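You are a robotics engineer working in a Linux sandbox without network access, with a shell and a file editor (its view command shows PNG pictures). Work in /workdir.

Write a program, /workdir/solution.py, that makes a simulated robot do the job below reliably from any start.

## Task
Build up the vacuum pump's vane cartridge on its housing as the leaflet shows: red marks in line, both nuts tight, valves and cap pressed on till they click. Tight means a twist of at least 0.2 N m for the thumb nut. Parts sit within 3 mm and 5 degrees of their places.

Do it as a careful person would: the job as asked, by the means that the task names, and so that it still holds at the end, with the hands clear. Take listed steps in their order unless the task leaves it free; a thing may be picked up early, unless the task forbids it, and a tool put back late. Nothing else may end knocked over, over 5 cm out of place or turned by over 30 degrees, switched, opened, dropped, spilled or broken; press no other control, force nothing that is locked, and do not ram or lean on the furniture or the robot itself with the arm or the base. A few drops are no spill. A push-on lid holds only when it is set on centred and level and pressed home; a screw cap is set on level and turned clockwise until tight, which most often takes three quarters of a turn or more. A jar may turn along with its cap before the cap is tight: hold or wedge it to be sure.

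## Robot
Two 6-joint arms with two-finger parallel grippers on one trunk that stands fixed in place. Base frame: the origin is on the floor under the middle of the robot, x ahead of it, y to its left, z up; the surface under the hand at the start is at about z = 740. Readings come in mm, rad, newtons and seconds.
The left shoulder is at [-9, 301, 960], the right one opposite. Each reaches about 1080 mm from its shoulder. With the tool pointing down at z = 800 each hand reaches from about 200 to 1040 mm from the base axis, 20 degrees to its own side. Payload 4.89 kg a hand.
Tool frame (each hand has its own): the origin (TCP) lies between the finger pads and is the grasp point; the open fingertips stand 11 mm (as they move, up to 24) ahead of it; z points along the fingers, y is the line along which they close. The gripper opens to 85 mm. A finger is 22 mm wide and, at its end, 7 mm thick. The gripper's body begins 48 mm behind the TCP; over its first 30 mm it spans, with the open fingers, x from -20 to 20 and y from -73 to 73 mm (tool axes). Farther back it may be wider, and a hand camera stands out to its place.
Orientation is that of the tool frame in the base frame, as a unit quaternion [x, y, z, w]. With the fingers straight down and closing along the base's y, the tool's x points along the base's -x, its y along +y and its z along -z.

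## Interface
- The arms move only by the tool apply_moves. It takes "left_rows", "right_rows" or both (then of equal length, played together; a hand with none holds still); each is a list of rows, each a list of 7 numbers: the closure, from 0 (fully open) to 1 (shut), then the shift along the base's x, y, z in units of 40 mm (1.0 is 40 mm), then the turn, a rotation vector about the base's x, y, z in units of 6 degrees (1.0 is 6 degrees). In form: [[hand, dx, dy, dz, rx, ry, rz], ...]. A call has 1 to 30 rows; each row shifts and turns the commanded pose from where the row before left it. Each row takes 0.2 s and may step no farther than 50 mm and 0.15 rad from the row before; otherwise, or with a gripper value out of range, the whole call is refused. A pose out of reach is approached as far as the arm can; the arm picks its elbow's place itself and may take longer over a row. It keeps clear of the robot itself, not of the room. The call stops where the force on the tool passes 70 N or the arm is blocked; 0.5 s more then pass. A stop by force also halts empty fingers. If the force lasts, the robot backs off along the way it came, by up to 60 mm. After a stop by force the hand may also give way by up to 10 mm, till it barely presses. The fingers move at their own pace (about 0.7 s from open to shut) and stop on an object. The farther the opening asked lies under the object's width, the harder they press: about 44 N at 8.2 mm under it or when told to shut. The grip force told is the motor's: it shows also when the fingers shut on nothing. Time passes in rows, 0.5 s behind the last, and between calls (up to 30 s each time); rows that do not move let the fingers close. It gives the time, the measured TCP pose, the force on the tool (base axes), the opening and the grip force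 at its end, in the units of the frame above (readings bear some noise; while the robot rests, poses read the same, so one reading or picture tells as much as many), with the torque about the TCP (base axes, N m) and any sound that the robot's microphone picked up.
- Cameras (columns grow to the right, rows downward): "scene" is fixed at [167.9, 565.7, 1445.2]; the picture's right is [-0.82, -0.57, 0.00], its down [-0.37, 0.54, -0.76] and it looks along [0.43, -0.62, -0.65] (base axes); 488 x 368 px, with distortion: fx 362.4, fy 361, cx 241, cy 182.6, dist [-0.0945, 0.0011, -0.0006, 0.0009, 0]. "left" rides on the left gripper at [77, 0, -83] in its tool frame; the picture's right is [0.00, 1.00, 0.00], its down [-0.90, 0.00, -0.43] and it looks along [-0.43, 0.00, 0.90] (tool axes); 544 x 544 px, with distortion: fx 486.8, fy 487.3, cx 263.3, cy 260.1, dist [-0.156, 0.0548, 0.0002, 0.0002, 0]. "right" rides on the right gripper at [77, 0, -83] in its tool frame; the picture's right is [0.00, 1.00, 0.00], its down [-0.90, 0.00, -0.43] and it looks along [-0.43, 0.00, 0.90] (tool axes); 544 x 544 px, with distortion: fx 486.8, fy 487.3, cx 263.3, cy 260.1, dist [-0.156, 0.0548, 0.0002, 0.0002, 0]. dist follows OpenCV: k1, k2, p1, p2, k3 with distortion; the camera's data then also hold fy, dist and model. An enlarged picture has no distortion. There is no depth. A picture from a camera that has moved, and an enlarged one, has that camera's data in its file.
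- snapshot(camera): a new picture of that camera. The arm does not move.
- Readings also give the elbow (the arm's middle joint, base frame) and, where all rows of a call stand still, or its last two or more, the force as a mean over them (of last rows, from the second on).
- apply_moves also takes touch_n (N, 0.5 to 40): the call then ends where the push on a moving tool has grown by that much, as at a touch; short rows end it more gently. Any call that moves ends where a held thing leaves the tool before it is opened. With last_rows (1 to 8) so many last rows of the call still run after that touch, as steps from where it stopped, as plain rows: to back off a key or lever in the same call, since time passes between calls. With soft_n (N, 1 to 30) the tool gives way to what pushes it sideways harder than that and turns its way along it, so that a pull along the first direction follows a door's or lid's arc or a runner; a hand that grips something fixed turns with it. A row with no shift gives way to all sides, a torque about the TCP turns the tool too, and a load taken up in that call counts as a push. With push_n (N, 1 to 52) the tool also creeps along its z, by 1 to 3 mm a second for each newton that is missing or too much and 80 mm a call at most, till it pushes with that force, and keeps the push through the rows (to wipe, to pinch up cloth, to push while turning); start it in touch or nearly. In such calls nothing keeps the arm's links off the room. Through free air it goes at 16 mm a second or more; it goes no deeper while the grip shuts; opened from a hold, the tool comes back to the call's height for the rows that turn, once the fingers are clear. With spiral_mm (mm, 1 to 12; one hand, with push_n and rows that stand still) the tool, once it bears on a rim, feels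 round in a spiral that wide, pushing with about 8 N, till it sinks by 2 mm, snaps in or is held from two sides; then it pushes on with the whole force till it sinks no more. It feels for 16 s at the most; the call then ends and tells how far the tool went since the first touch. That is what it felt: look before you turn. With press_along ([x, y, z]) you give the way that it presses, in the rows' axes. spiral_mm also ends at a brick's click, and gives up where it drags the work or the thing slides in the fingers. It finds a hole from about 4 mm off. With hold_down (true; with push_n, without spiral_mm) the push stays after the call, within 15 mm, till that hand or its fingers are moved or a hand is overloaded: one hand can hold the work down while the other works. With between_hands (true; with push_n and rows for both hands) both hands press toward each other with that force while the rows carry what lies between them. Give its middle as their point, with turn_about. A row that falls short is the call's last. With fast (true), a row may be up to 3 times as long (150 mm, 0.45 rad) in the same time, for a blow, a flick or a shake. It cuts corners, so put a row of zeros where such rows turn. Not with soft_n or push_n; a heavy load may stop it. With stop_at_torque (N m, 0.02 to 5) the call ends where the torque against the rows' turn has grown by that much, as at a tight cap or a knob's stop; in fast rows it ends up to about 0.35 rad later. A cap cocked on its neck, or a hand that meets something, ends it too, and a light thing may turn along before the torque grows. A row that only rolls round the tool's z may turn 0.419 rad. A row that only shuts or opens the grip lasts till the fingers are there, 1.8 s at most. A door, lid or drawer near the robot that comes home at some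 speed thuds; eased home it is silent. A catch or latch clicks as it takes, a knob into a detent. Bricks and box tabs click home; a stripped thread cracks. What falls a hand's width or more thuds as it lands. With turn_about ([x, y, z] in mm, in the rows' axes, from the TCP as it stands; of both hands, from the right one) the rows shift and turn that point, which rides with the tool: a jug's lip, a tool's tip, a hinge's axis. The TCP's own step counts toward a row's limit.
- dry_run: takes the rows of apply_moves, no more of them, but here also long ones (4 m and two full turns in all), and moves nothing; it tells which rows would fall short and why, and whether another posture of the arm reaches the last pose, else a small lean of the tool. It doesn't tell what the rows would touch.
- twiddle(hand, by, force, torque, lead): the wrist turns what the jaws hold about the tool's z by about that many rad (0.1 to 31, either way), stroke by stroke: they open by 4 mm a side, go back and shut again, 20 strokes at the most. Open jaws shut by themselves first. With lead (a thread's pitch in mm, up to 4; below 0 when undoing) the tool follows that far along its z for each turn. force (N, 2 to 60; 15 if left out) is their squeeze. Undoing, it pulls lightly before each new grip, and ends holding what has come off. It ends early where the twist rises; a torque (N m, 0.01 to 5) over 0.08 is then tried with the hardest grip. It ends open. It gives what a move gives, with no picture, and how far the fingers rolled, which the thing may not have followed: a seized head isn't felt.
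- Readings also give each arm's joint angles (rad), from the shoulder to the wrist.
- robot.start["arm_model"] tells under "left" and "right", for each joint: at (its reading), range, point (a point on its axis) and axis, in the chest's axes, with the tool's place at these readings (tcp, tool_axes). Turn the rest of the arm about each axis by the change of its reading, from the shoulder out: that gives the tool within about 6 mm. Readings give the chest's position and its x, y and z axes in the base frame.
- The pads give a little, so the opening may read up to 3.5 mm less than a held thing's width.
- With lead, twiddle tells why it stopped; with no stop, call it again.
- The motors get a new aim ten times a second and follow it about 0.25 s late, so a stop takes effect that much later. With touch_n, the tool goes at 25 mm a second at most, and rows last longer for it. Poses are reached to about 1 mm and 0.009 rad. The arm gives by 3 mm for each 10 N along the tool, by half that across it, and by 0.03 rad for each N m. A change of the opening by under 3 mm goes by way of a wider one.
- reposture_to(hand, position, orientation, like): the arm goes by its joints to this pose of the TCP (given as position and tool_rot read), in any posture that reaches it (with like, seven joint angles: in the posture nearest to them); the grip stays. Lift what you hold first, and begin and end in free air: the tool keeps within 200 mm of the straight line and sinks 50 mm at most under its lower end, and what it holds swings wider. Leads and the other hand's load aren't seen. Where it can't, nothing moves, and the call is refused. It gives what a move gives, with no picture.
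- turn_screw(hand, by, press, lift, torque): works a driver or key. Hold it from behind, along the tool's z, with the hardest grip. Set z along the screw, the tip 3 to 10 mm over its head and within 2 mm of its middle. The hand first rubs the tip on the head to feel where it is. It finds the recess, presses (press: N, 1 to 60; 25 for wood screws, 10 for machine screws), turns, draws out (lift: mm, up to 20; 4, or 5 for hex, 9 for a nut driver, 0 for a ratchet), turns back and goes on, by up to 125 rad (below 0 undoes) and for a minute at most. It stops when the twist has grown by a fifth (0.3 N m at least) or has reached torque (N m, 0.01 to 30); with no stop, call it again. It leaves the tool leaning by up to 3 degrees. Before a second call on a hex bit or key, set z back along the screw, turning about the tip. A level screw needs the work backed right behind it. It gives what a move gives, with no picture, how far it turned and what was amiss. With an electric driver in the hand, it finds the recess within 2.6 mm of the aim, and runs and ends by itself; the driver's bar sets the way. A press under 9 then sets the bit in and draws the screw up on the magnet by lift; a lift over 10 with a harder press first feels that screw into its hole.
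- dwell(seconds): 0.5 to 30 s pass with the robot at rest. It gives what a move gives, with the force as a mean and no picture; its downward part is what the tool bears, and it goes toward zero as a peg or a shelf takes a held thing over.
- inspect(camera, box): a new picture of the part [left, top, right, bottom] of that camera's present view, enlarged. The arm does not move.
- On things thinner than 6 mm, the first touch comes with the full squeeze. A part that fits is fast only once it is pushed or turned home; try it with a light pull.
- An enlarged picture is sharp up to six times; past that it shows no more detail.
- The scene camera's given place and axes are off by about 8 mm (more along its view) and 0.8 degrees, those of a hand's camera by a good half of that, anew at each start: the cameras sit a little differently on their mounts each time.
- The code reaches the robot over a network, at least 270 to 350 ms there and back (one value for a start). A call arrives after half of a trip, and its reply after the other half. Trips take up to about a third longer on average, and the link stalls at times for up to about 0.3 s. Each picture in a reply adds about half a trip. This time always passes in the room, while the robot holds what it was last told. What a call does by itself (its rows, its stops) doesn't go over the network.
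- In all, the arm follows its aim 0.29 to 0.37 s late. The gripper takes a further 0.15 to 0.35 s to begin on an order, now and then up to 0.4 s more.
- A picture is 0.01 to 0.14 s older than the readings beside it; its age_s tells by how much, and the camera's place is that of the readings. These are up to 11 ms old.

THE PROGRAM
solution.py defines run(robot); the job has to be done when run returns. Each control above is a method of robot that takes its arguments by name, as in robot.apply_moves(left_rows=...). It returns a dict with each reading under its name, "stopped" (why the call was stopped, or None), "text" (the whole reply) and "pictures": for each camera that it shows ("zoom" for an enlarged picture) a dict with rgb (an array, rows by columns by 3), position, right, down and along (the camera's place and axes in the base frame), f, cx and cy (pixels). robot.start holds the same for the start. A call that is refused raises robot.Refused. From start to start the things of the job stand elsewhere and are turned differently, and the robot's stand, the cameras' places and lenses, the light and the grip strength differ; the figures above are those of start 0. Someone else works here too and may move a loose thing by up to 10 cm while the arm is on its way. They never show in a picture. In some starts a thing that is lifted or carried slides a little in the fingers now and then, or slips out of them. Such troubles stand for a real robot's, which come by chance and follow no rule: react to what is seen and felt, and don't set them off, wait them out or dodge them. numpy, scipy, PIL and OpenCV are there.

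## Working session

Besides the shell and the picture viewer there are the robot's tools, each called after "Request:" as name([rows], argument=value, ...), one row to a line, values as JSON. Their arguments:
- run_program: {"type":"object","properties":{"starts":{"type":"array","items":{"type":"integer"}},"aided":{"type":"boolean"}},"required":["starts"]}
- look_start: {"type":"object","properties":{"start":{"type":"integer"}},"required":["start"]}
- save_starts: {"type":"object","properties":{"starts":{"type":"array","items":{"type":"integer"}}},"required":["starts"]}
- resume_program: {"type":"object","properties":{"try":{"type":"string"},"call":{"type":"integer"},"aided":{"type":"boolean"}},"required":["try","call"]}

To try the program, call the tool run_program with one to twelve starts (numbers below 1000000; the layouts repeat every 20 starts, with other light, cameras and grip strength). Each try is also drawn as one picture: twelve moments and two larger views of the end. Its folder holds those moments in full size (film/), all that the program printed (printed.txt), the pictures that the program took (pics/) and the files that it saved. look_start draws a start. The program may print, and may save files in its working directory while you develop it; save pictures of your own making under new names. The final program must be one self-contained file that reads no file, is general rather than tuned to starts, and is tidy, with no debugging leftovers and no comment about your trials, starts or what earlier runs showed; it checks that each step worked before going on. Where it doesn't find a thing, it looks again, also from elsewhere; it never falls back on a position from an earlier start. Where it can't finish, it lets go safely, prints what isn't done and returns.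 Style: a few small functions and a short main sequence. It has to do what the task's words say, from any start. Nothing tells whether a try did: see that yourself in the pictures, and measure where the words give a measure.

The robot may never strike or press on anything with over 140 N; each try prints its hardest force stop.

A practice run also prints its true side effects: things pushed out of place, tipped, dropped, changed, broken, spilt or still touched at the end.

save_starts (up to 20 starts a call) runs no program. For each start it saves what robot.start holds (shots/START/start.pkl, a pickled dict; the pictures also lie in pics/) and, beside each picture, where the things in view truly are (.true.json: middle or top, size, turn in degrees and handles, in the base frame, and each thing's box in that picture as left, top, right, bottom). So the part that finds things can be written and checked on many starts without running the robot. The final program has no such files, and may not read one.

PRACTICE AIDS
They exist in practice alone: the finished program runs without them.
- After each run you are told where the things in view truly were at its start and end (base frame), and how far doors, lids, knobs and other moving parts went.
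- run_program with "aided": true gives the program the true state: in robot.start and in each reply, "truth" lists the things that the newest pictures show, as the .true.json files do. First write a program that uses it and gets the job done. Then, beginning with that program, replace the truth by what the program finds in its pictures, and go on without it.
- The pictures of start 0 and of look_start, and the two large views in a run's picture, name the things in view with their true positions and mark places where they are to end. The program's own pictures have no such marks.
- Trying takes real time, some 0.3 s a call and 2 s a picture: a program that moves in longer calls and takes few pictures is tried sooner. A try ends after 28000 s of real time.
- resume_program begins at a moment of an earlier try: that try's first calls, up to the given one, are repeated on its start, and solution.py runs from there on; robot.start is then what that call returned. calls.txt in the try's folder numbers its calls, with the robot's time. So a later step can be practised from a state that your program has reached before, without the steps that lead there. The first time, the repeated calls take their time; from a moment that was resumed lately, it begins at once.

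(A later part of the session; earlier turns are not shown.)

```bash
cd /workdir && ls && wc -l src/*.py && cat build.sh && cat src/d_arm.py
```

```text
build.sh
dev
pics
runs
shots
solution.py
src
start0
   334 src/a_shapes.py
   480 src/b_vision.py
   244 src/c_bench.py
   148 src/d_arm.py
   216 src/e_plan.py
   546 src/f_job.py
  1968 total
#!/bin/sh
cd /workdir; cat src/*.py > solution.py
if [ "$1" = final ]; then sed -i -E '/^ *(say|checkpoint)\(/d' solution.py; else cat dev/debug.py >> solution.py; fi
[ "$1" = drop ] && cat dev/harness.py >> solution.py
[ "$1" = stress ] && cat dev/stress.py >> solution.py
python3 -c "exec(open('solution.py').read())"


# ---------------------------------------------------------------- the arms

DOWN = pose(pitch=180)
FULL_OPENING = 85.3
WRIST_BACK, WRIST_INSET, WRIST_LINK, FOREARM_OFFSET, ARM_REACH = 242.0, 134.0, 100.0, 127.0, 812.0
STILL = [0.0] * 6


def tip_ahead(opening):
    """How far the fingertips stand ahead of the TCP; they swing on links as they close."""
    return np.sqrt(57.5 ** 2 - (37 - (FULL_OPENING - opening) / 2) ** 2) - 33.3


def raised(matrix, height):
    return nudged(matrix, height * UP)


def aimed(point, distance, yaw, pitch=0.0, aside=0.0):
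    """The tool pose from which the camera looks at a point."""
    return pose(*point, yaw, pitch) @ DOWN @ pose(pitch=-25.5) @ pose(0, aside, -distance, yaw=90) @ inverse(MOUNT)


class Arm:
    def __init__(self, robot, side):
        self.robot, self.side, self.camera = robot, side, Camera()
        self.lens = robot.start["pictures"][side]
        self.outward = 1 if side == "left" else -1
        self.base = np.add(robot.start["arm_model"][side]["point"][0], robot.start["chest position"])
        self.rest = pose(450, 370 * self.outward, 1080) @ DOWN
        self.opening = FULL_OPENING
        self.latched = False  # whether the part last taken has been heard to click, and not to come off since
        self.housing = None   # the housing's pose as this arm's camera sees it
        self.held = None      # the grip on the part in the fingers
        self.note(robot.start)

    def note(self, reply):
        self.tool = pose(*reply[self.side + "_position"])
        self.tool[:3, :3] = Rotation.from_quat(reply[self.side + "_tool_rot"]).as_matrix()
        self.width = reply[self.side + "_width"]
        for sound in re.findall("snap|click|pop", str(reply.get("heard"))):
            self.latched = sound != "pop"
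        return reply

    # ---- what the arm can do

    def wrist(self, tool):
        """The wrist's centre, the way its link points, and the way across the arm's plane."""
        centre = apply(tool, -WRIST_BACK * UP)
        x, y, _ = centre - self.base
        angle = np.arctan2(y, x) + self.outward * np.arcsin(min(1, WRIST_INSET / np.hypot(x, y)))
        across = np.array([-np.sin(angle), np.cos(angle), 0])
        link = np.cross(tool[:3, 2], across)
        return centre, link / np.linalg.norm(link), across

    def twist(self, tool):
        """How far the last joint is turned from its middle."""
        x, y, _ = self.wrist(tool)[1] @ tool[:3, :3]
        return np.degrees(np.arctan2(-y, -x))

    def joints(self, tool):
        """The middles of the three housings at the end of the forearm."""
        centre, link, across = self.wrist(tool)
        inner = centre - WRIST_LINK * link
        return np.array([centre, inner, inner + self.outward * FOREARM_OFFSET * across])

    def reaches(self, tool):
        """Whether the arm gets to a pose, with its wrist clear of the other hand at its rest."""
        joints = self.joints(tool)
        span = np.sqrt(np.sum((joints[1] - self.base) ** 2) - WRIST_INSET ** 2)
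        room = np.linalg.norm(joints[:, :2] - self.rest[:2, 3] * [1, -1], axis=1).min()
        return 140 < span < ARM_REACH and abs(self.twist(tool)) < 160 and room > 210

    # ---- moving

    def rows(self, start, end, pace):
        """Rows along a straight line, turning the way round that the wrist can go."""
        turn = self.twist(end) - self.twist(start)
        turn += wrap(heading(end) - heading(start) - turn)
        lean = turn_between(start, pose(yaw=-turn) @ end)
        shift = end[:3, 3] - start[:3, 3]
        count = int(max(np.linalg.norm(shift) / pace, np.hypot(turn, np.linalg.norm(lean)) / 8.2)) + 1
        poses = [pose(yaw=turn * k / count) @ nudged(start, 0, lean * k / count) for k in range(count + 1)]
        return [[*shift / count / 40, *turn_between(a, b) / 6] for a, b in zip(poses, poses[1:])]

    def play(self, rows, **options):
        """Run rows; only a guarded move may be stopped, and nothing held may get lost."""
        rows = [[float(v) for v in (1 - self.opening / FULL_OPENING, *row)] for row in rows]
        for first in range(0, len(rows), 30):
            reply = self.note(self.robot.apply_moves(**{self.side + "_rows": rows[first:first + 30]}, **options))
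            if self.held and not self.held.fits(self.width):
                name, self.held = self.held.kind.name, None
                raise Trouble(f"the {name} has left the fingers")
            if reply["stopped"] and not options:
                raise Trouble(f"the {self.side} arm {reply['stopped']}")
            if reply["stopped"]:
                break
        return reply

    def move(self, *poses, pace=45.0, **options):
        """Go through poses, with a pause at each corner so that it is not cut."""
        rows, start = [], self.tool
        for end in poses:
            if end is poses[-1] or not np.allclose(start, end, rtol=0, atol=[0.02, 0.02, 0.02, 3]):
                rows += self.rows(start, end, pace) + [STILL] * (not options)
                start = end
        return self.play(rows, **options)

    def settle(self, tool, point, tolerance):
        """Correct the pose till a point of the tool's frame stands at its place."""
        for _ in range(4):
            error = apply(tool, point) - apply(self.tool, point)
            askew = np.linalg.norm(turn_between(self.tool, tool)) > 0.55
            if np.linalg.norm(error * [1, 1, 0.5]) < tolerance and not askew:
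                break
            self.play(self.rows(self.tool, tool if askew else nudged(self.tool, error), 45))

    def lower(self, z, touch):
        """Go straight down till the TCP is at a height or the push has grown by touch newtons."""
        return self.move(raised(self.tool, min(z - self.tool[2, 3], -1.0)), pace=3, touch_n=touch)

    def wiggle(self, centre, radius, twist):
        """Push down lightly while going to and fro across a spot, each time in a new direction."""
        share = np.linspace(0, 1, 29)
        way = radius * np.sin(7 * np.pi * share) * np.exp(1j * np.pi * share)
        path = np.c_[centre[0] + way.real, centre[1] + way.imag, twist * np.sin(4 * np.pi * share)]
        steps = np.diff(path, axis=0, prepend=[[*self.tool[:2, 3], 0]])
        return self.play([[x / 40, y / 40, 0, 0, 0, yaw / 6] for x, y, yaw in steps], push_n=5, press_along=[0, 0, -1])

    def set_fingers(self, opening):
        self.held, self.opening = None, float(np.clip(opening, 0, FULL_OPENING))
        self.play([STILL])

    # ---- looking

    def snapshot(self):
        return self.camera.view(self.robot.snapshot(camera=self.side)["pictures"][self.side], self.tool)

    def close_up(self, point, radius):
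        """An enlarged picture of what lies within a radius of a point."""
        lens, local = self.lens, apply(inverse(self.tool @ MOUNT @ self.camera.error), point)
        flat = local[:2] / local[2]
        half = np.clip(lens["f"] * radius / local[2], 46, 270)
        middle = flat * (1 + lens["dist"][0] * flat @ flat) * lens["f"] + [lens["cx"], lens["cy"]]
        middle = np.clip(middle, half, len(lens["rgb"]) - half)
        reply = self.robot.inspect(camera=self.side, box=[float(v) for v in (*middle - half, *middle + half)])
        return self.camera.view(reply["pictures"]["zoom"], self.tool)
```

```bash
cd /workdir && cat src/f_job.py
```

```text
# ---------------------------------------------------------------- the job

STEPS = [
    Step(SEAL, 0, 0, -9, (SHAFT_TOP, 0), 0),
    Step(TALL_ROTOR, 0, 0, 0, (SHAFT_TOP,)),
    Step(TALL_STATOR, 0, 0, 0, (STUD_TOP,)),
    *[Step(TALL_VANE, x, 0, 0, (24,), 24) for x in (-14.4, 14.4)],
    Step(MIDDLE_PLATE, 0, 0, 24, (STUD_TOP,)),
    Step(SHORT_ROTOR, 0, 0, 34, (SHAFT_TOP,)),
    Step(SHORT_STATOR, 0, 0, 34, (STUD_TOP,)),
    *[Step(SHORT_VANE, x, 0, 34, (50,), 50) for x in (-14.4, 14.4)],
    Step(COVER, 0, 0, 50, (STUD_TOP,)),
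    *[Step(DOWEL, x, y, -11.8, (62,), 62) for x, y in DOWEL_HOLES],
    *[Step(COLLAR, x, y, 62, (STUD_TOP,)) for x, y in STUDS],
    *[Step(NUT, x, y, 72, (STUD_TOP,), finish="screw") for x, y in STUDS],
    Step(CAP, 0, 0, 62, (67,), finish="click"),
    *[Step(VALVE, x, y, 62, (68.3,), finish="click") for x, y in NIPPLES],
]

SURVEY = {"right": [(450, -170, 0, 10), (450, -370, -10, 10), (450, -370, -65, 0), (600, -370, -45, 0),
                    (730, -340, -15, 0), (610, -220, 0, 10), (760, -170, 0, 10), (745, -40, 0, 10)],
          "left": [(450, 250, 0, 10), (450, 40, 0, 10), (600, 90, 0, 10), (600, 280, 0, 10), (730, 210, 10, 0)]}
BENCH_HEIGHT = 740.0
ATTEMPTS = 16
SEATED = 2.2       # how far over its seat a part may seem to be when it is home
THREAD = 6.0       # how far over its seat a nut meets the thread
NUT_TORQUE, TIGHT = 0.35, 0.27  # N m: the twist asked for, and the least that is accepted


def survey_poses(arm, offset):
    return [pose(x - offset, y, 1080 - offset, yaw, pitch) @ DOWN for x, y, yaw, pitch in SURVEY[arm.side]]


class Job:
    def __init__(self, robot):
        self.robot, self.arms = robot, [Arm(robot, "right"), Arm(robot, "left")]
        self.bench, self.arm, self.todo = None, self.arms[1], list(STEPS)
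        self.site = self.arm.tool  # where a part was last taken from
        self.combed = set()        # the kinds that the whole bench has been searched for in vain

    # ---- getting about

    def use(self, arm):
        """Send the other arm to its rest before this one works."""
        if self.arm is not arm:
            self.travel(self.arm.rest)
        self.arm = arm

    def above(self, tool):
        """The pose over this one at which the hand and its load clear the studs."""
        hang = max(25, np.linalg.norm(self.arm.held.pose[:3, 3])) if self.arm.held else 25
        return raised(tool, max(0, self.bench.housing[2, 3] + STUD_TOP + 14 + hang - tool[2, 3]))

    def refuge(self, tool):
        """The nearest upright pose at which the hand may turn, clear of the leaflet and the wall."""
        x, y, z = tool[:3, 3]
        x, y = min(x, self.bench.housing[0, 3] + 40 + 0.5 * (z - 900)), max(y, self.bench.walls[1].pose[1, 3] + 320)
        return pose(x, y, z, self.arm.twist(tool) - self.arm.twist(pose(x, y, z) @ DOWN)) @ DOWN

    def travel(self, goal):
        arm = self.arm
        if self.bench is None:
            return arm.move(goal)
        start, end = self.above(arm.tool), self.above(goal)
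        if apart(start, end) < 15 and np.linalg.norm(turn_between(start, end)) < 10:
            return arm.move(goal)
        return arm.move(start, self.refuge(start), self.refuge(end), end, goal)

    def approach(self, goal):
        """Travel to a pose that work starts from; a move ends early where it touches the edge of the reach."""
        for _ in range(2):
            self.travel(goal)
            if apart(self.arm.tool, goal) < 15:
                return
            say("FELL SHORT", self.arm.tool[:3, 3], goal[:3, 3])
            self.arm.move(self.refuge(self.above(self.arm.tool)))
        raise Trouble(f"the {self.arm.side} arm does not reach far enough")

    def look_from(self, arm, tool):
        self.use(arm)
        arm.opening = FULL_OPENING
        self.travel(tool)
        return arm.snapshot()

    # ---- finding things

    def calibrate(self, guess):
        """Look at the housing from several sides, to learn its pose and the camera's mount."""
        arm, point, views = self.arm, guess[:3, 3], []
        ahead = -arm.twist(pose(*point) @ DOWN)
        level = [pose(*point + 130 * UP, ahead + turn) @ DOWN for turn in (-80, 80)]
        for tool in (aimed(point, 250, ahead, 12), level[0], aimed(point, 250, ahead, -20, 55),
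                     aimed(point, 250, ahead, -20, -55), level[1]):
            arm.move(tool)
            views.append(arm.close_up(point + 10 * UP, 85))
        found = calibrate(views, guess)
        say(arm.side, "housing", found.pose[:3, 3], heading(found.pose), found.score, arm.camera.offset)
        if found.score < 0.5:
            raise Trouble(f"the {arm.side} camera does not make out the housing")
        arm.housing = found.pose
        return views

    def map_bench(self, offset):
        right, left = self.arms
        views = [self.look_from(right, tool) for tool in survey_poses(right, offset)]
        found = strongest([part for view in views for part in housings(view, BENCH_HEIGHT)])
        if not found:
            raise Trouble("the housing is not in sight")
        close = self.calibrate(found[0].pose)
        views += [self.look_from(left, tool) for tool in survey_poses(left, offset)]
        close += self.calibrate(right.housing)
        self.bench = Bench(right.housing, views)
        for view in views + close:
            self.bench.observe(view, self.wanted())
        for view in close:
            if self.lacks(SHORT_VANE):
                self.bench.search_top(view, self.bench.flange, [SHORT_VANE])
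        say("parts", [(p.kind.name, int(p.pose[0, 3]), int(p.pose[1, 3]), round(float(p.score), 2)) for p in self.bench.parts])

    def explore(self):
        """Map the bench; where that fails, once more from other places."""
        try:
            self.map_bench(0)
        except Trouble as trouble:
            print(f"{trouble}; looking again")
            self.map_bench(40)

    def wanted(self):
        return [step.kind for step in self.todo]

    def nearest(self, point):
        """Take the arm into use that looks best at a point; far out, each reaches only its own side."""
        self.use(self.arms[int(point[1] > (100 if point[0] < 740 else 0))])
        return self.arm

    def vantage(self, part, yaws, *tools):
        """Of some tool poses and those that look at a part from some sides, the first with a good view."""
        aims = [self.refuge(self.above(aimed(part.pose[:3, 3], 230, yaw))) for yaw in yaws]
        return max([*tools, *filter(self.arm.reaches, aims)], default=None,
                   key=lambda tool: min(0.7, self.bench.visible(part, tool)))

    def examine(self, part, radius):
        """See from three sides how a part lies that is thought to be within a radius of some pose."""
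        arm, bench, views = self.nearest(part.middle), self.bench, []
        for yaws in ((-90, -130, -50), (0, -25, 25), (90, 130, 50)):
            if (tool := self.vantage(part, yaws)) is not None:
                arm.opening = FULL_OPENING
                self.travel(tool)
                views.append(arm.close_up(part.middle, max(part.size[0], part.size[3] / 2) + radius + 10))
        seen = bench.make_out(views, part.kind.upright, part.middle, radius, part) if views else replace(part, score=0)
        say("examined", part.kind.name, part.middle, radius, seen.kind.size[3], seen.middle, round(leaning(seen.pose)), seen.score, views=views, parts=[seen], ctx=(self, part, radius))
        confirmed = seen.score >= 0.55 and seen.kind.upright is part.kind.upright
        bench.forget(part, doubt=not confirmed)
        if seen.score >= 0.55:
            bench.keep([seen := replace(seen, score=max(seen.score, 0.7))], certain=seen.score > 0.7)
        return seen if confirmed and seen in bench.parts else None

    def lookouts(self, kind):
        """Arms and poses to look from: round the hand and its last pick, at unknown things, everywhere."""
        unknown = [thing.pose for thing in self.bench.clutter if thing.pose[1, 3] < 340
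                   and abs(max(thing.size[:2]) - max(kind.size[0], kind.height / 2)) < 12]
        spots = [(self.arm.tool, (0,)), (self.site, (0, 80, -80)), *[(spot, (0,)) for spot in unknown],
                 (self.bench.housing, (0, 80, -80))]
        for spot, yaws in spots:
            arm = self.nearest(spot[:3, 3])
            yield from ((arm, self.refuge(aimed([*spot[:2, 3], self.bench.z], 350, yaw))) for yaw in yaws)
        for offset in (0, 40):
            for arm in sorted(self.arms, key=lambda arm: arm is not self.arm):
                yield from ((arm, tool) for tool in survey_poses(arm, offset))

    def search(self, view, kind):
        """Go over a picture for a kind in any posture, enlarging the fixtures and what has its colour."""
        arm, bench, clues = self.arm, self.bench, []
        bench.upset.add(kind)
        bench.observe(view, self.wanted())
        say("search", kind.name, [(p.kind.size, p.pose[:3, 3].round(), round(float(p.score), 2)) for p in bench.parts_of(kind)], np.array(bench.clues(view, kind)).round().tolist(), view=view, parts=bench.parts)
        for spot in bench.clues(view, kind) * self.lacks(kind):
            clues += bench.clues(arm.close_up(spot, max(kind.size[0], kind.height / 2) + 22), kind)[:1]
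        for fixture, supports in ((bench.rack, [bench.rack]), (bench.flange, [bench.flange, bench.top()])):
            if self.lacks(kind) and (kind is DOWEL or not clues) and bench.in_view(view, fixture):
                close = arm.close_up(apply(fixture.pose, 25 * UP), fixture.size[0] + 25)
                if kind is DOWEL and fixture is bench.rack:
                    bench.keep(bench.racked_pins(close))
                    clues += [pin.middle for pin in bench.empty_sleeves() if not bench.doubted(kind, pin.middle)]
                for support in supports * (not clues):
                    bench.search_top(close, support, [kind, *FALLEN.get(kind, [])])
                say("search", kind.name, [(p.kind.size, p.pose[:3, 3].round(), round(float(p.score), 2)) for p in bench.parts_of(kind)], view=close, parts=bench.parts)
        for part in bench.parts_of(kind):
            if part.score < 0.7 and not part.sunk and not self.lacks(kind):
                self.examine(part, 8)
        shape = FALLEN[kind][0] if kind is DOWEL else kind
        for spot in clues:
            if self.lacks(kind):
                self.examine(Part(shape, pose(*spot - shape.height / 2 * UP)), 8 + shape.size[0] / 2)

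    def lacks(self, kind):
        return len(self.bench.parts_of(kind)) < (1 if kind in self.combed else self.wanted().count(kind))

    def locate(self, kind):
        """The next part of a kind to take; if too few are known, they are searched for first."""
        for _ in range(2):
            bench, lookouts = self.bench, self.lookouts(kind)
            while self.lacks(kind) and (lookout := next(lookouts, None)):
                self.search(self.look_from(*lookout), kind)
            if self.lacks(kind):
                self.combed.add(kind)
            if bench.parts_of(kind):
                return max(bench.parts_of(kind), key=lambda part: part.score + overlap(part, bench.top()))
            bench.doubts = []
        raise Missing(f"no {kind.name} can be found")

    # ---- planning

    def seat(self, arm, step):
        """A step's pose as an arm sees it; the vanes go where their rotor's slots are."""
        frame = self.bench.rotor if step.kind in (TALL_VANE, SHORT_VANE) and step.gates else np.eye(4)
        return arm.housing @ frame @ pose(step.x, step.y, step.z)

    def asides(self, kind, part=None):
        """Places in the open where a part can be set down, to be gripped anew."""
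        bench = self.bench
        if kind is DOWEL:
            spots = [apply(inverse(bench.housing), pin.pose[:3, 3]) for pin in bench.empty_sleeves()]
            return [Step(kind, x, y, z, (z + SLEEVE_DEPTH,), z + SLEEVE_DEPTH) for x, y, z in spots]
        return [Step(kind, x, y, -HOUSING_HEIGHT, (), period=180 * bool(kind.righted), gap=12)
                for x, y in bench.free_spots(kind, part)]

    def plan(self, part, step):
        """An arm, a grip and where it takes the part: to its place if possible, else a stage nearer."""
        kind, places = part.kind, [step] * (part.kind.upright is step.kind)
        ways = [(partial(plain_grips, kind, False), self.asides(kind, part))]
        if kind.righted:
            ways.insert(0, (partial(turning_grips, kind), places * (step.kind is DOWEL) + self.asides(kind.righted, part)))
        elif kind is DOWEL or not part.tilted:
            ways.insert(0, (partial(plain_grips, kind, True), places))
        arms = sorted(self.arms, key=lambda arm: np.linalg.norm(part.pose[:3, 3] - arm.base) + 130 * (arm.side == "left"))
        for batches, goals in ways:
            for goal, arm in product(goals, arms):
                if grip := best_grip(arm, part, batches(), self.bench, goal, self.seat(arm, goal)):
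                    return arm, grip, goal
        return min(arms, key=lambda arm: not in_reach(arm, raised(pose(*part.pose[:3, 3]) @ DOWN, 40))), None, None

    # ---- taking a part

    def revisit(self, part, step):
        """A part as it lies now, since it may have been moved or knocked over; None if it is gone."""
        if (step.kind in self.bench.upset or part.score < 0.7) and not part.sunk:
            return self.examine(part, 8)
        arm, grip, _ = self.plan(part, step)
        self.use(arm)
        upright = grip and leaning(grip.pose) < 5
        hover = self.above(grip.tool(part.pose)) if upright else self.refuge(self.above(aimed(part.pose[:3, 3], 230, 0)))
        self.bench.observe(self.look_from(arm, hover), self.wanted())
        return min(self.bench.parts_of(step.kind), key=lambda other: apart(other.pose, part.pose), default=None)

    def fetch(self, step):
        """Take up a part for a step, or one in its way; gives where that is to go, or None if it was dragged."""
        part = self.revisit(self.locate(step.kind), step)
        if part is None:
            raise Trouble(f"the {step.kind.name} is no longer there")
        arm, grip, goal = self.plan(part, step)
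        way = None if grip else best_drag(arm, part, self.bench.obstacles(but=part))
        if not grip and not way:
            part = self.hindrance(part, step)
            arm, grip, goal = self.plan(part, step)
        say("plan", part.kind.size, part.pose[:3, 3], heading(part.pose), arm.side, grip and ("turn" if grip.turned else "plain"), "direct" if goal is step else goal and (goal.x, goal.y))
        self.use(arm)
        self.site = part.pose
        if grip:
            self.pick(part, grip)
        else:
            self.drag(part, *way)
        return goal

    def hindrance(self, part, step):
        """The nearest loose part that hems another in and can itself be moved aside."""
        gaps = {other: distance_from(other, part.middle) - part.size[0] for other in self.bench.sure(but=part)}
        for other in sorted(gaps, key=gaps.get):
            if gaps[other] < 40 and not other.sunk and self.plan(other, step)[1]:
                return other
        self.bench.forget(part, doubt=True)
        raise Trouble(f"there is no room to take the {part.kind.name}")

    def look_closely(self, part, *tools):
        """A part's exact pose, seen from a given pose or a better one; a fallen part's is known already."""
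        arm, kind = self.arm, part.kind
        guess = raised(part.pose, arm.housing[2, 3] - self.bench.housing[2, 3])
        tool = self.vantage(part, (0, 45, -45, 90, -90, 130, -130), *tools)
        if kind.righted or part.tilted or tool is None:
            return guess
        if not any(tool is given for given in tools):
            arm.opening = FULL_OPENING
        self.approach(tool)
        view = arm.close_up(apply(guess, max(0.7 * kind.height, kind.height - 12) * UP), kind.size[0] + 16)
        seen = refind(view, kind.above(max(part.sunk - 1, kind.height - 36)), guess, 4, 6 if kind.period else 0)
        say("look", kind.name, kind.size[3], arm.side, part.pose[:3, 3], seen.pose[:3, 3] - guess[:3, 3], seen.score, view=view, parts=[seen])
        for family in FAMILIES[:2]:
            if kind in family:
                rival = identify(view, sorted(family, key=lambda other: other is not kind), seen.pose)
                if rival.score > max(0.5, seen.score + 0.1):
                    self.bench.forget(part)
                    self.bench.keep([rival])
                    raise Trouble(f"the {kind.name} is not as it seemed to be")
        if seen.score < (0.25 if kind in self.bench.upset else 0.42):  # an upset part has just been looked over
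            self.examine(part, 16)
            raise Trouble(f"the {kind.name} is not where it seemed to be")
        return seen.pose if seen.score > 0.42 else guess

    def pick(self, part, grip):
        arm, kind = self.arm, part.kind
        clear = kind.height + 3 - apply(inverse(grip.pose), [(x, 0, 24) for x in (-11, 11)])[:, 2].min()
        gap, pads, near = grip.opened - grip.width, 20 * UP, self.bench.around(part)
        free = headroom(arm, grip.tool(part.pose @ pose(z=clear)), grip.points(gap), near)
        arm.opening, arm.latched = grip.opened, False
        place = self.look_closely(part, raised(grip.tool(part.pose), clear + free + 18))
        tool, over = grip.tool(place), grip.tool(place @ pose(z=clear))
        if arm.opening != grip.opened or kind.righted or part.tilted:
            arm.opening = grip.opened
            self.approach(raised(over, free + 18))
        room = min(clearances(arm, [tool], grip.points(gap), near)[0], gap / 2)
        arm.settle(raised(over, free), pads, np.clip(room - 2, 0.7, 20))
        touched = arm.move(over, raised(tool, -2 * (kind.height < 6)), pace=4, touch_n=5)["stopped"]
        if touched and arm.tool[2, 3] - tool[2, 3] > 2.5:
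            self.bench.bumps += [post(pose(*apply(arm.tool, (0, side * (grip.opened / 2 + 3), 24))), 0, 0, 3, 0) for side in (-1, 1)]
            raise Trouble(f"the fingers met something beside the {kind.name}")
        if kind.height > 6:
            arm.settle(tool, pads, 0.8 if abs(grip.pose[0, 3]) > 2 or kind.bite < 7 else 1.6)
        slip = apply(inverse(arm.tool) @ tool, pads) - pads
        arm.set_fingers(grip.width - 10)
        self.bench.forget(part, doubt=not grip.fits(arm.width))
        say("gripped", arm.width, "free", free, "room", room, "grip", grip.pose[:3, 3], round(leaning(grip.pose)), grip.opened, "slip", slip)
        if not grip.fits(arm.width):
            raise Trouble(f"the fingers missed the {kind.name}")
        arm.held = replace(grip.carried, pose=nudged(grip.carried.pose, slip * [1, 0, 1]))

    def drag(self, part, tool, shift):
        """Slide a part that is too hemmed in to grip out into the open."""
        arm = self.arm
        say("drag", part.kind.name, part.pose[:3, 3], tool[:3, 3], shift)
        tool = nudged(tool, self.look_closely(part)[:3, 3] - part.pose[:3, 3])
        self.bench.forget(part, doubt=part.score < 0.9)
        arm.opening = 0.0
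        self.approach(raised(tool, 30))
        arm.settle(raised(tool, 16), 20 * UP, 0.8)
        arm.lower(tool[2, 3] - 3, 3)
        arm.move(nudged(arm.tool, shift), pace=3, push_n=6 if part.size[1] < 20 else 20, press_along=[0, 0, -1])
        say("dragged", arm.tool[:3, 3] - tool[:3, 3])
        arm.move(self.above(arm.tool))

    # ---- setting a part on

    def measure_swing(self):
        """See how a long pin hangs in the fingers, as a small swing moves its end far."""
        arm, grip = self.arm, self.arm.held
        view = arm.close_up(apply(arm.tool @ grip.pose, grip.kind.height / 2 * UP), 48)
        pads = apply(inverse(grip.pose), 20 * UP)
        seen = fit([view], grip.kind, view.tool @ grip.pose, (0.4, 0.3, 0.3, 1, 2, 0.4), 3.5, view.tool, pads)
        say("in hand", arm.width, (inverse(view.tool) @ seen.pose)[:3, 3] - grip.pose[:3, 3], turn_between(grip.pose, inverse(view.tool) @ seen.pose), seen.score, view=view, parts=[seen])
        if seen.score > 0.4:
            arm.held = replace(grip, pose=inverse(view.tool) @ seen.pose)

    def bring(self, step):
        """Carry the held part over its seat and line it up with what guides it; gives the seat."""
        arm = self.arm
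        _, seat = best_setting(arm, arm.held, step, self.seat(arm, step), self.bench.obstacles())
        if seat is None:
            raise Trouble(f"the place for the {step.kind.name} is out of reach")
        self.approach(self.above(arm.held.tool(seat)))
        if step.kind is DOWEL:
            self.measure_swing()
        if not step.gates:
            arm.move(arm.held.tool(raised(seat, 32)))
        for gate in step.gates:
            tool = arm.held.tool(raised(seat, gate + 3 - step.z))
            arm.move(tool, pace=5, touch_n=6)
            if arm.tool[2, 3] - tool[2, 3] > 3:
                say("stopped before gate", arm.tool[2, 3] - tool[2, 3])
                break
            arm.settle(tool, arm.held.pose[:3, 3], 0.65)
            say("off by", apply(arm.tool, arm.held.pose[:3, 3]) - apply(tool, arm.held.pose[:3, 3]), turn_between(tool, arm.tool))
        return seat

    def sink(self, step, seat):
        """Lower the held part, and wiggle it where it catches; gives how far it stays short."""
        arm = self.arm
        goal = arm.held.tool(raised(seat, arm.held.lift(step.surface - step.z) + THREAD * (step.finish == "screw")))
        arm.lower(goal[2, 3] - 2, 6)
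        say("lowered", arm.tool[2, 3] - goal[2, 3])
        for radius, twist in ((1.6, 0), (2.4, 0.8), (3.2, 0.8)):
            if arm.tool[2, 3] - goal[2, 3] > SEATED and step.gates and not self.clicked(step):
                arm.wiggle(goal[:2, 3], radius, twist * bool(step.kind.period))
                say("wiggled", arm.tool[:3, 3] - goal[:3, 3], turn_between(goal, arm.tool))
        return arm.tool[2, 3] - goal[2, 3]

    def clicked(self, step):
        return step.finish == "click" and self.arm.latched

    def press(self):
        """Press the held part till it has clicked."""
        arm = self.arm
        for force in (22, 32, 40):
            if not arm.latched:
                arm.move(raised(arm.tool, -force / 3 - 3), pace=2, touch_n=force)
                say("pressed", force, arm.tool[2, 3], arm.latched)
        return arm.latched

    def screw(self, slid):
        """Turn the held nut down till it is tight; one that has slid in the fingers is gripped anew."""
        arm = self.arm
        if slid > SEATED:
            arm.set_fingers(arm.held.width + 8)
            arm.lower(arm.tool[2, 3] - slid, 5)
        for _ in range(4):
            reply = arm.note(self.robot.twiddle(hand=arm.side, by=31, force=15, torque=NUT_TORQUE, lead=1.0))
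            arm.held, arm.opening = None, arm.width
            say("twiddled", arm.tool[2, 3], reply["stopped"], reply.get("fingers rolled"))
            if reply["stopped"]:
                slipped_at = re.search(r"about ([\d.]+) N m", reply["stopped"])
                return float(slipped_at[1]) > TIGHT if slipped_at else "rose to the torque" in reply["stopped"]
        return False

    def tamp(self, seat):
        """Press the seal flush with the fingertips, as it may have cocked on its pocket's rim."""
        arm = self.arm
        arm.move(raised(arm.tool, 10))
        arm.set_fingers(16)
        flush = arm.housing[2, 3] + tip_ahead(16)
        arm.lower(flush - 2, 8)
        say("tamped", arm.tool[2, 3] - flush)
        if arm.tool[2, 3] > flush + 1.8:
            arm.wiggle(seat[:2, 3], 1.2, 0)
            say("wiggled", arm.tool[2, 3] - flush)

    def put(self, step):
        """Set the held part at a place and let go; tells whether it was felt to be home."""
        arm, entry = self.arm, max(step.gates, default=step.z + 8)
        margin = 15 if step.kind is DOWEL else 3

        def caught():
            part = arm.tool @ arm.held.pose
            return apart(part, self.seat(arm, step)) < 4 and part[2, 3] - arm.housing[2, 3] < entry - margin

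        for _ in range(3):
            seat = arm.tool @ arm.held.pose if caught() else self.bring(step)
            short = self.sink(step, raised(seat, self.seat(arm, step)[2, 3] - seat[2, 3]))
            home = short < step.kind.height and self.press() if step.finish == "click" else short < SEATED
            if home or (caught() and step.finish != "click"):
                break
            arm.move(self.above(arm.tool))
        else:
            raise Trouble(f"the {step.kind.name} will not go into its place")
        if step.finish == "screw":
            home = self.screw(short)
        if arm.held:
            arm.set_fingers(arm.held.width + step.gap)
        if step is STEPS[0]:
            self.tamp(seat)
        arm.move(self.above(arm.tool))
        if step not in self.todo:
            place = raised(seat, self.bench.housing[2, 3] + step.z - seat[2, 3])
            self.bench.parts.append(Part(step.kind, place, 0.65, step.surface - step.z))
        return home

    # ---- checking

    def check(self, step, felt):
        """Look at a step's place; a part that is there but not home goes back on the map."""
        arm, bench, seat = self.arm, self.bench, self.seat(self.arm, step)
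        arm.opening = FULL_OPENING
        self.travel(self.above(aimed(apply(arm.housing, 40 * UP), 190, 0, -6)))
        view = arm.close_up(apply(arm.housing, (step.z + min(step.kind.height, 74)) * UP), 62)
        seen = find_over(view, step.kind, seat, max(step.gates) - step.z + 2)
        height = seen.pose[2, 3] - seat[2, 3]
        say("check", step.kind.name, felt, (inverse(seat) @ seen.pose)[:3, 3], turn_between(seat, seen.pose)[2], seen.score, view=view, parts=[seen, Part(seen.kind, seat)])
        there = seen.score > 0.5 and height > -SEATED and shows(view, seen, seat)
        proud = there and height > (5 if step.kind in (TALL_VANE, SHORT_VANE) else SEATED + 0.6)
        likely = felt or not step.finish and (there or step.kind in (DOWEL, SHORT_VANE))
        if likely and not proud and shows(view, Part(step.kind, seat), seat, expected=felt):
            bench.add(Part(step.kind, bench.housing @ inverse(arm.housing) @ seat))
            bench.watch_rotor(view, arm.housing)
            say("rotor", bench.rotor[:2, 3], heading(bench.rotor))
            return True
        if there:
            place = bench.housing @ inverse(arm.housing) @ seen.pose
            bench.parts.append(Part(step.kind, place, 1.0, max(0.1, step.surface - step.z - height)))
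        return False

    def recover(self, step):
        """Get the hand clear and empty; tells whether the part has come to its place after all."""
        arm = self.arm
        say("recover", arm.tool[:3, 3], arm.width)
        if not arm.held or self.clicked(step):
            arm.set_fingers(max(arm.opening, arm.width + 5))
        arm.move(self.above(arm.tool))
        if arm.held:
            self.set_aside()
            return False
        return apart(arm.tool, self.bench.housing) < 70 and self.check(step, self.clicked(step))

    def set_aside(self):
        arm, solids = self.arm, self.bench.obstacles()
        goals = self.asides(arm.held.kind)
        if not goals:
            raise Trouble(f"there is no place to set down the {arm.held.kind.name}")
        self.put(max(goals, key=lambda goal: min(3, best_setting(arm, arm.held, goal, self.seat(arm, goal), solids)[0])))

    def complete(self, step):
        """Do one step, with as many fresh tries as it takes, within reason."""
        troubled, self.bench.bumps, self.bench.doubts = False, [], []
        for _ in range(ATTEMPTS):
            try:
                if troubled and self.recover(step):
                    return
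                troubled, goal = False, self.fetch(step)
                if goal is step and self.check(step, self.put(step)):
                    return
                if goal not in (step, None):
                    self.put(goal)
            except Trouble as trouble:
                print(trouble)
                self.bench.upset.add(step.kind)
                troubled = True
        raise Trouble(f"the {step.kind.name} could not be set in its place")

    def withdraw(self):
        """Set down whatever is still held and take the hand away."""
        with suppress(Trouble, self.robot.Refused):
            if self.arm.held:
                self.set_aside()
        with suppress(Trouble, self.robot.Refused):
            self.travel(self.arm.rest)


def run(robot):
    job = Job(robot)
    try:
        job.explore()
        while job.todo:
            checkpoint(job)
            job.complete(job.todo[0])
            job.todo.pop(0)
    except (Trouble, Missing, robot.Refused) as reason:
        print(f"Stopped, as {reason}. Not done: {', '.join(kind.name for kind in job.wanted())}.")
    job.withdraw()
```

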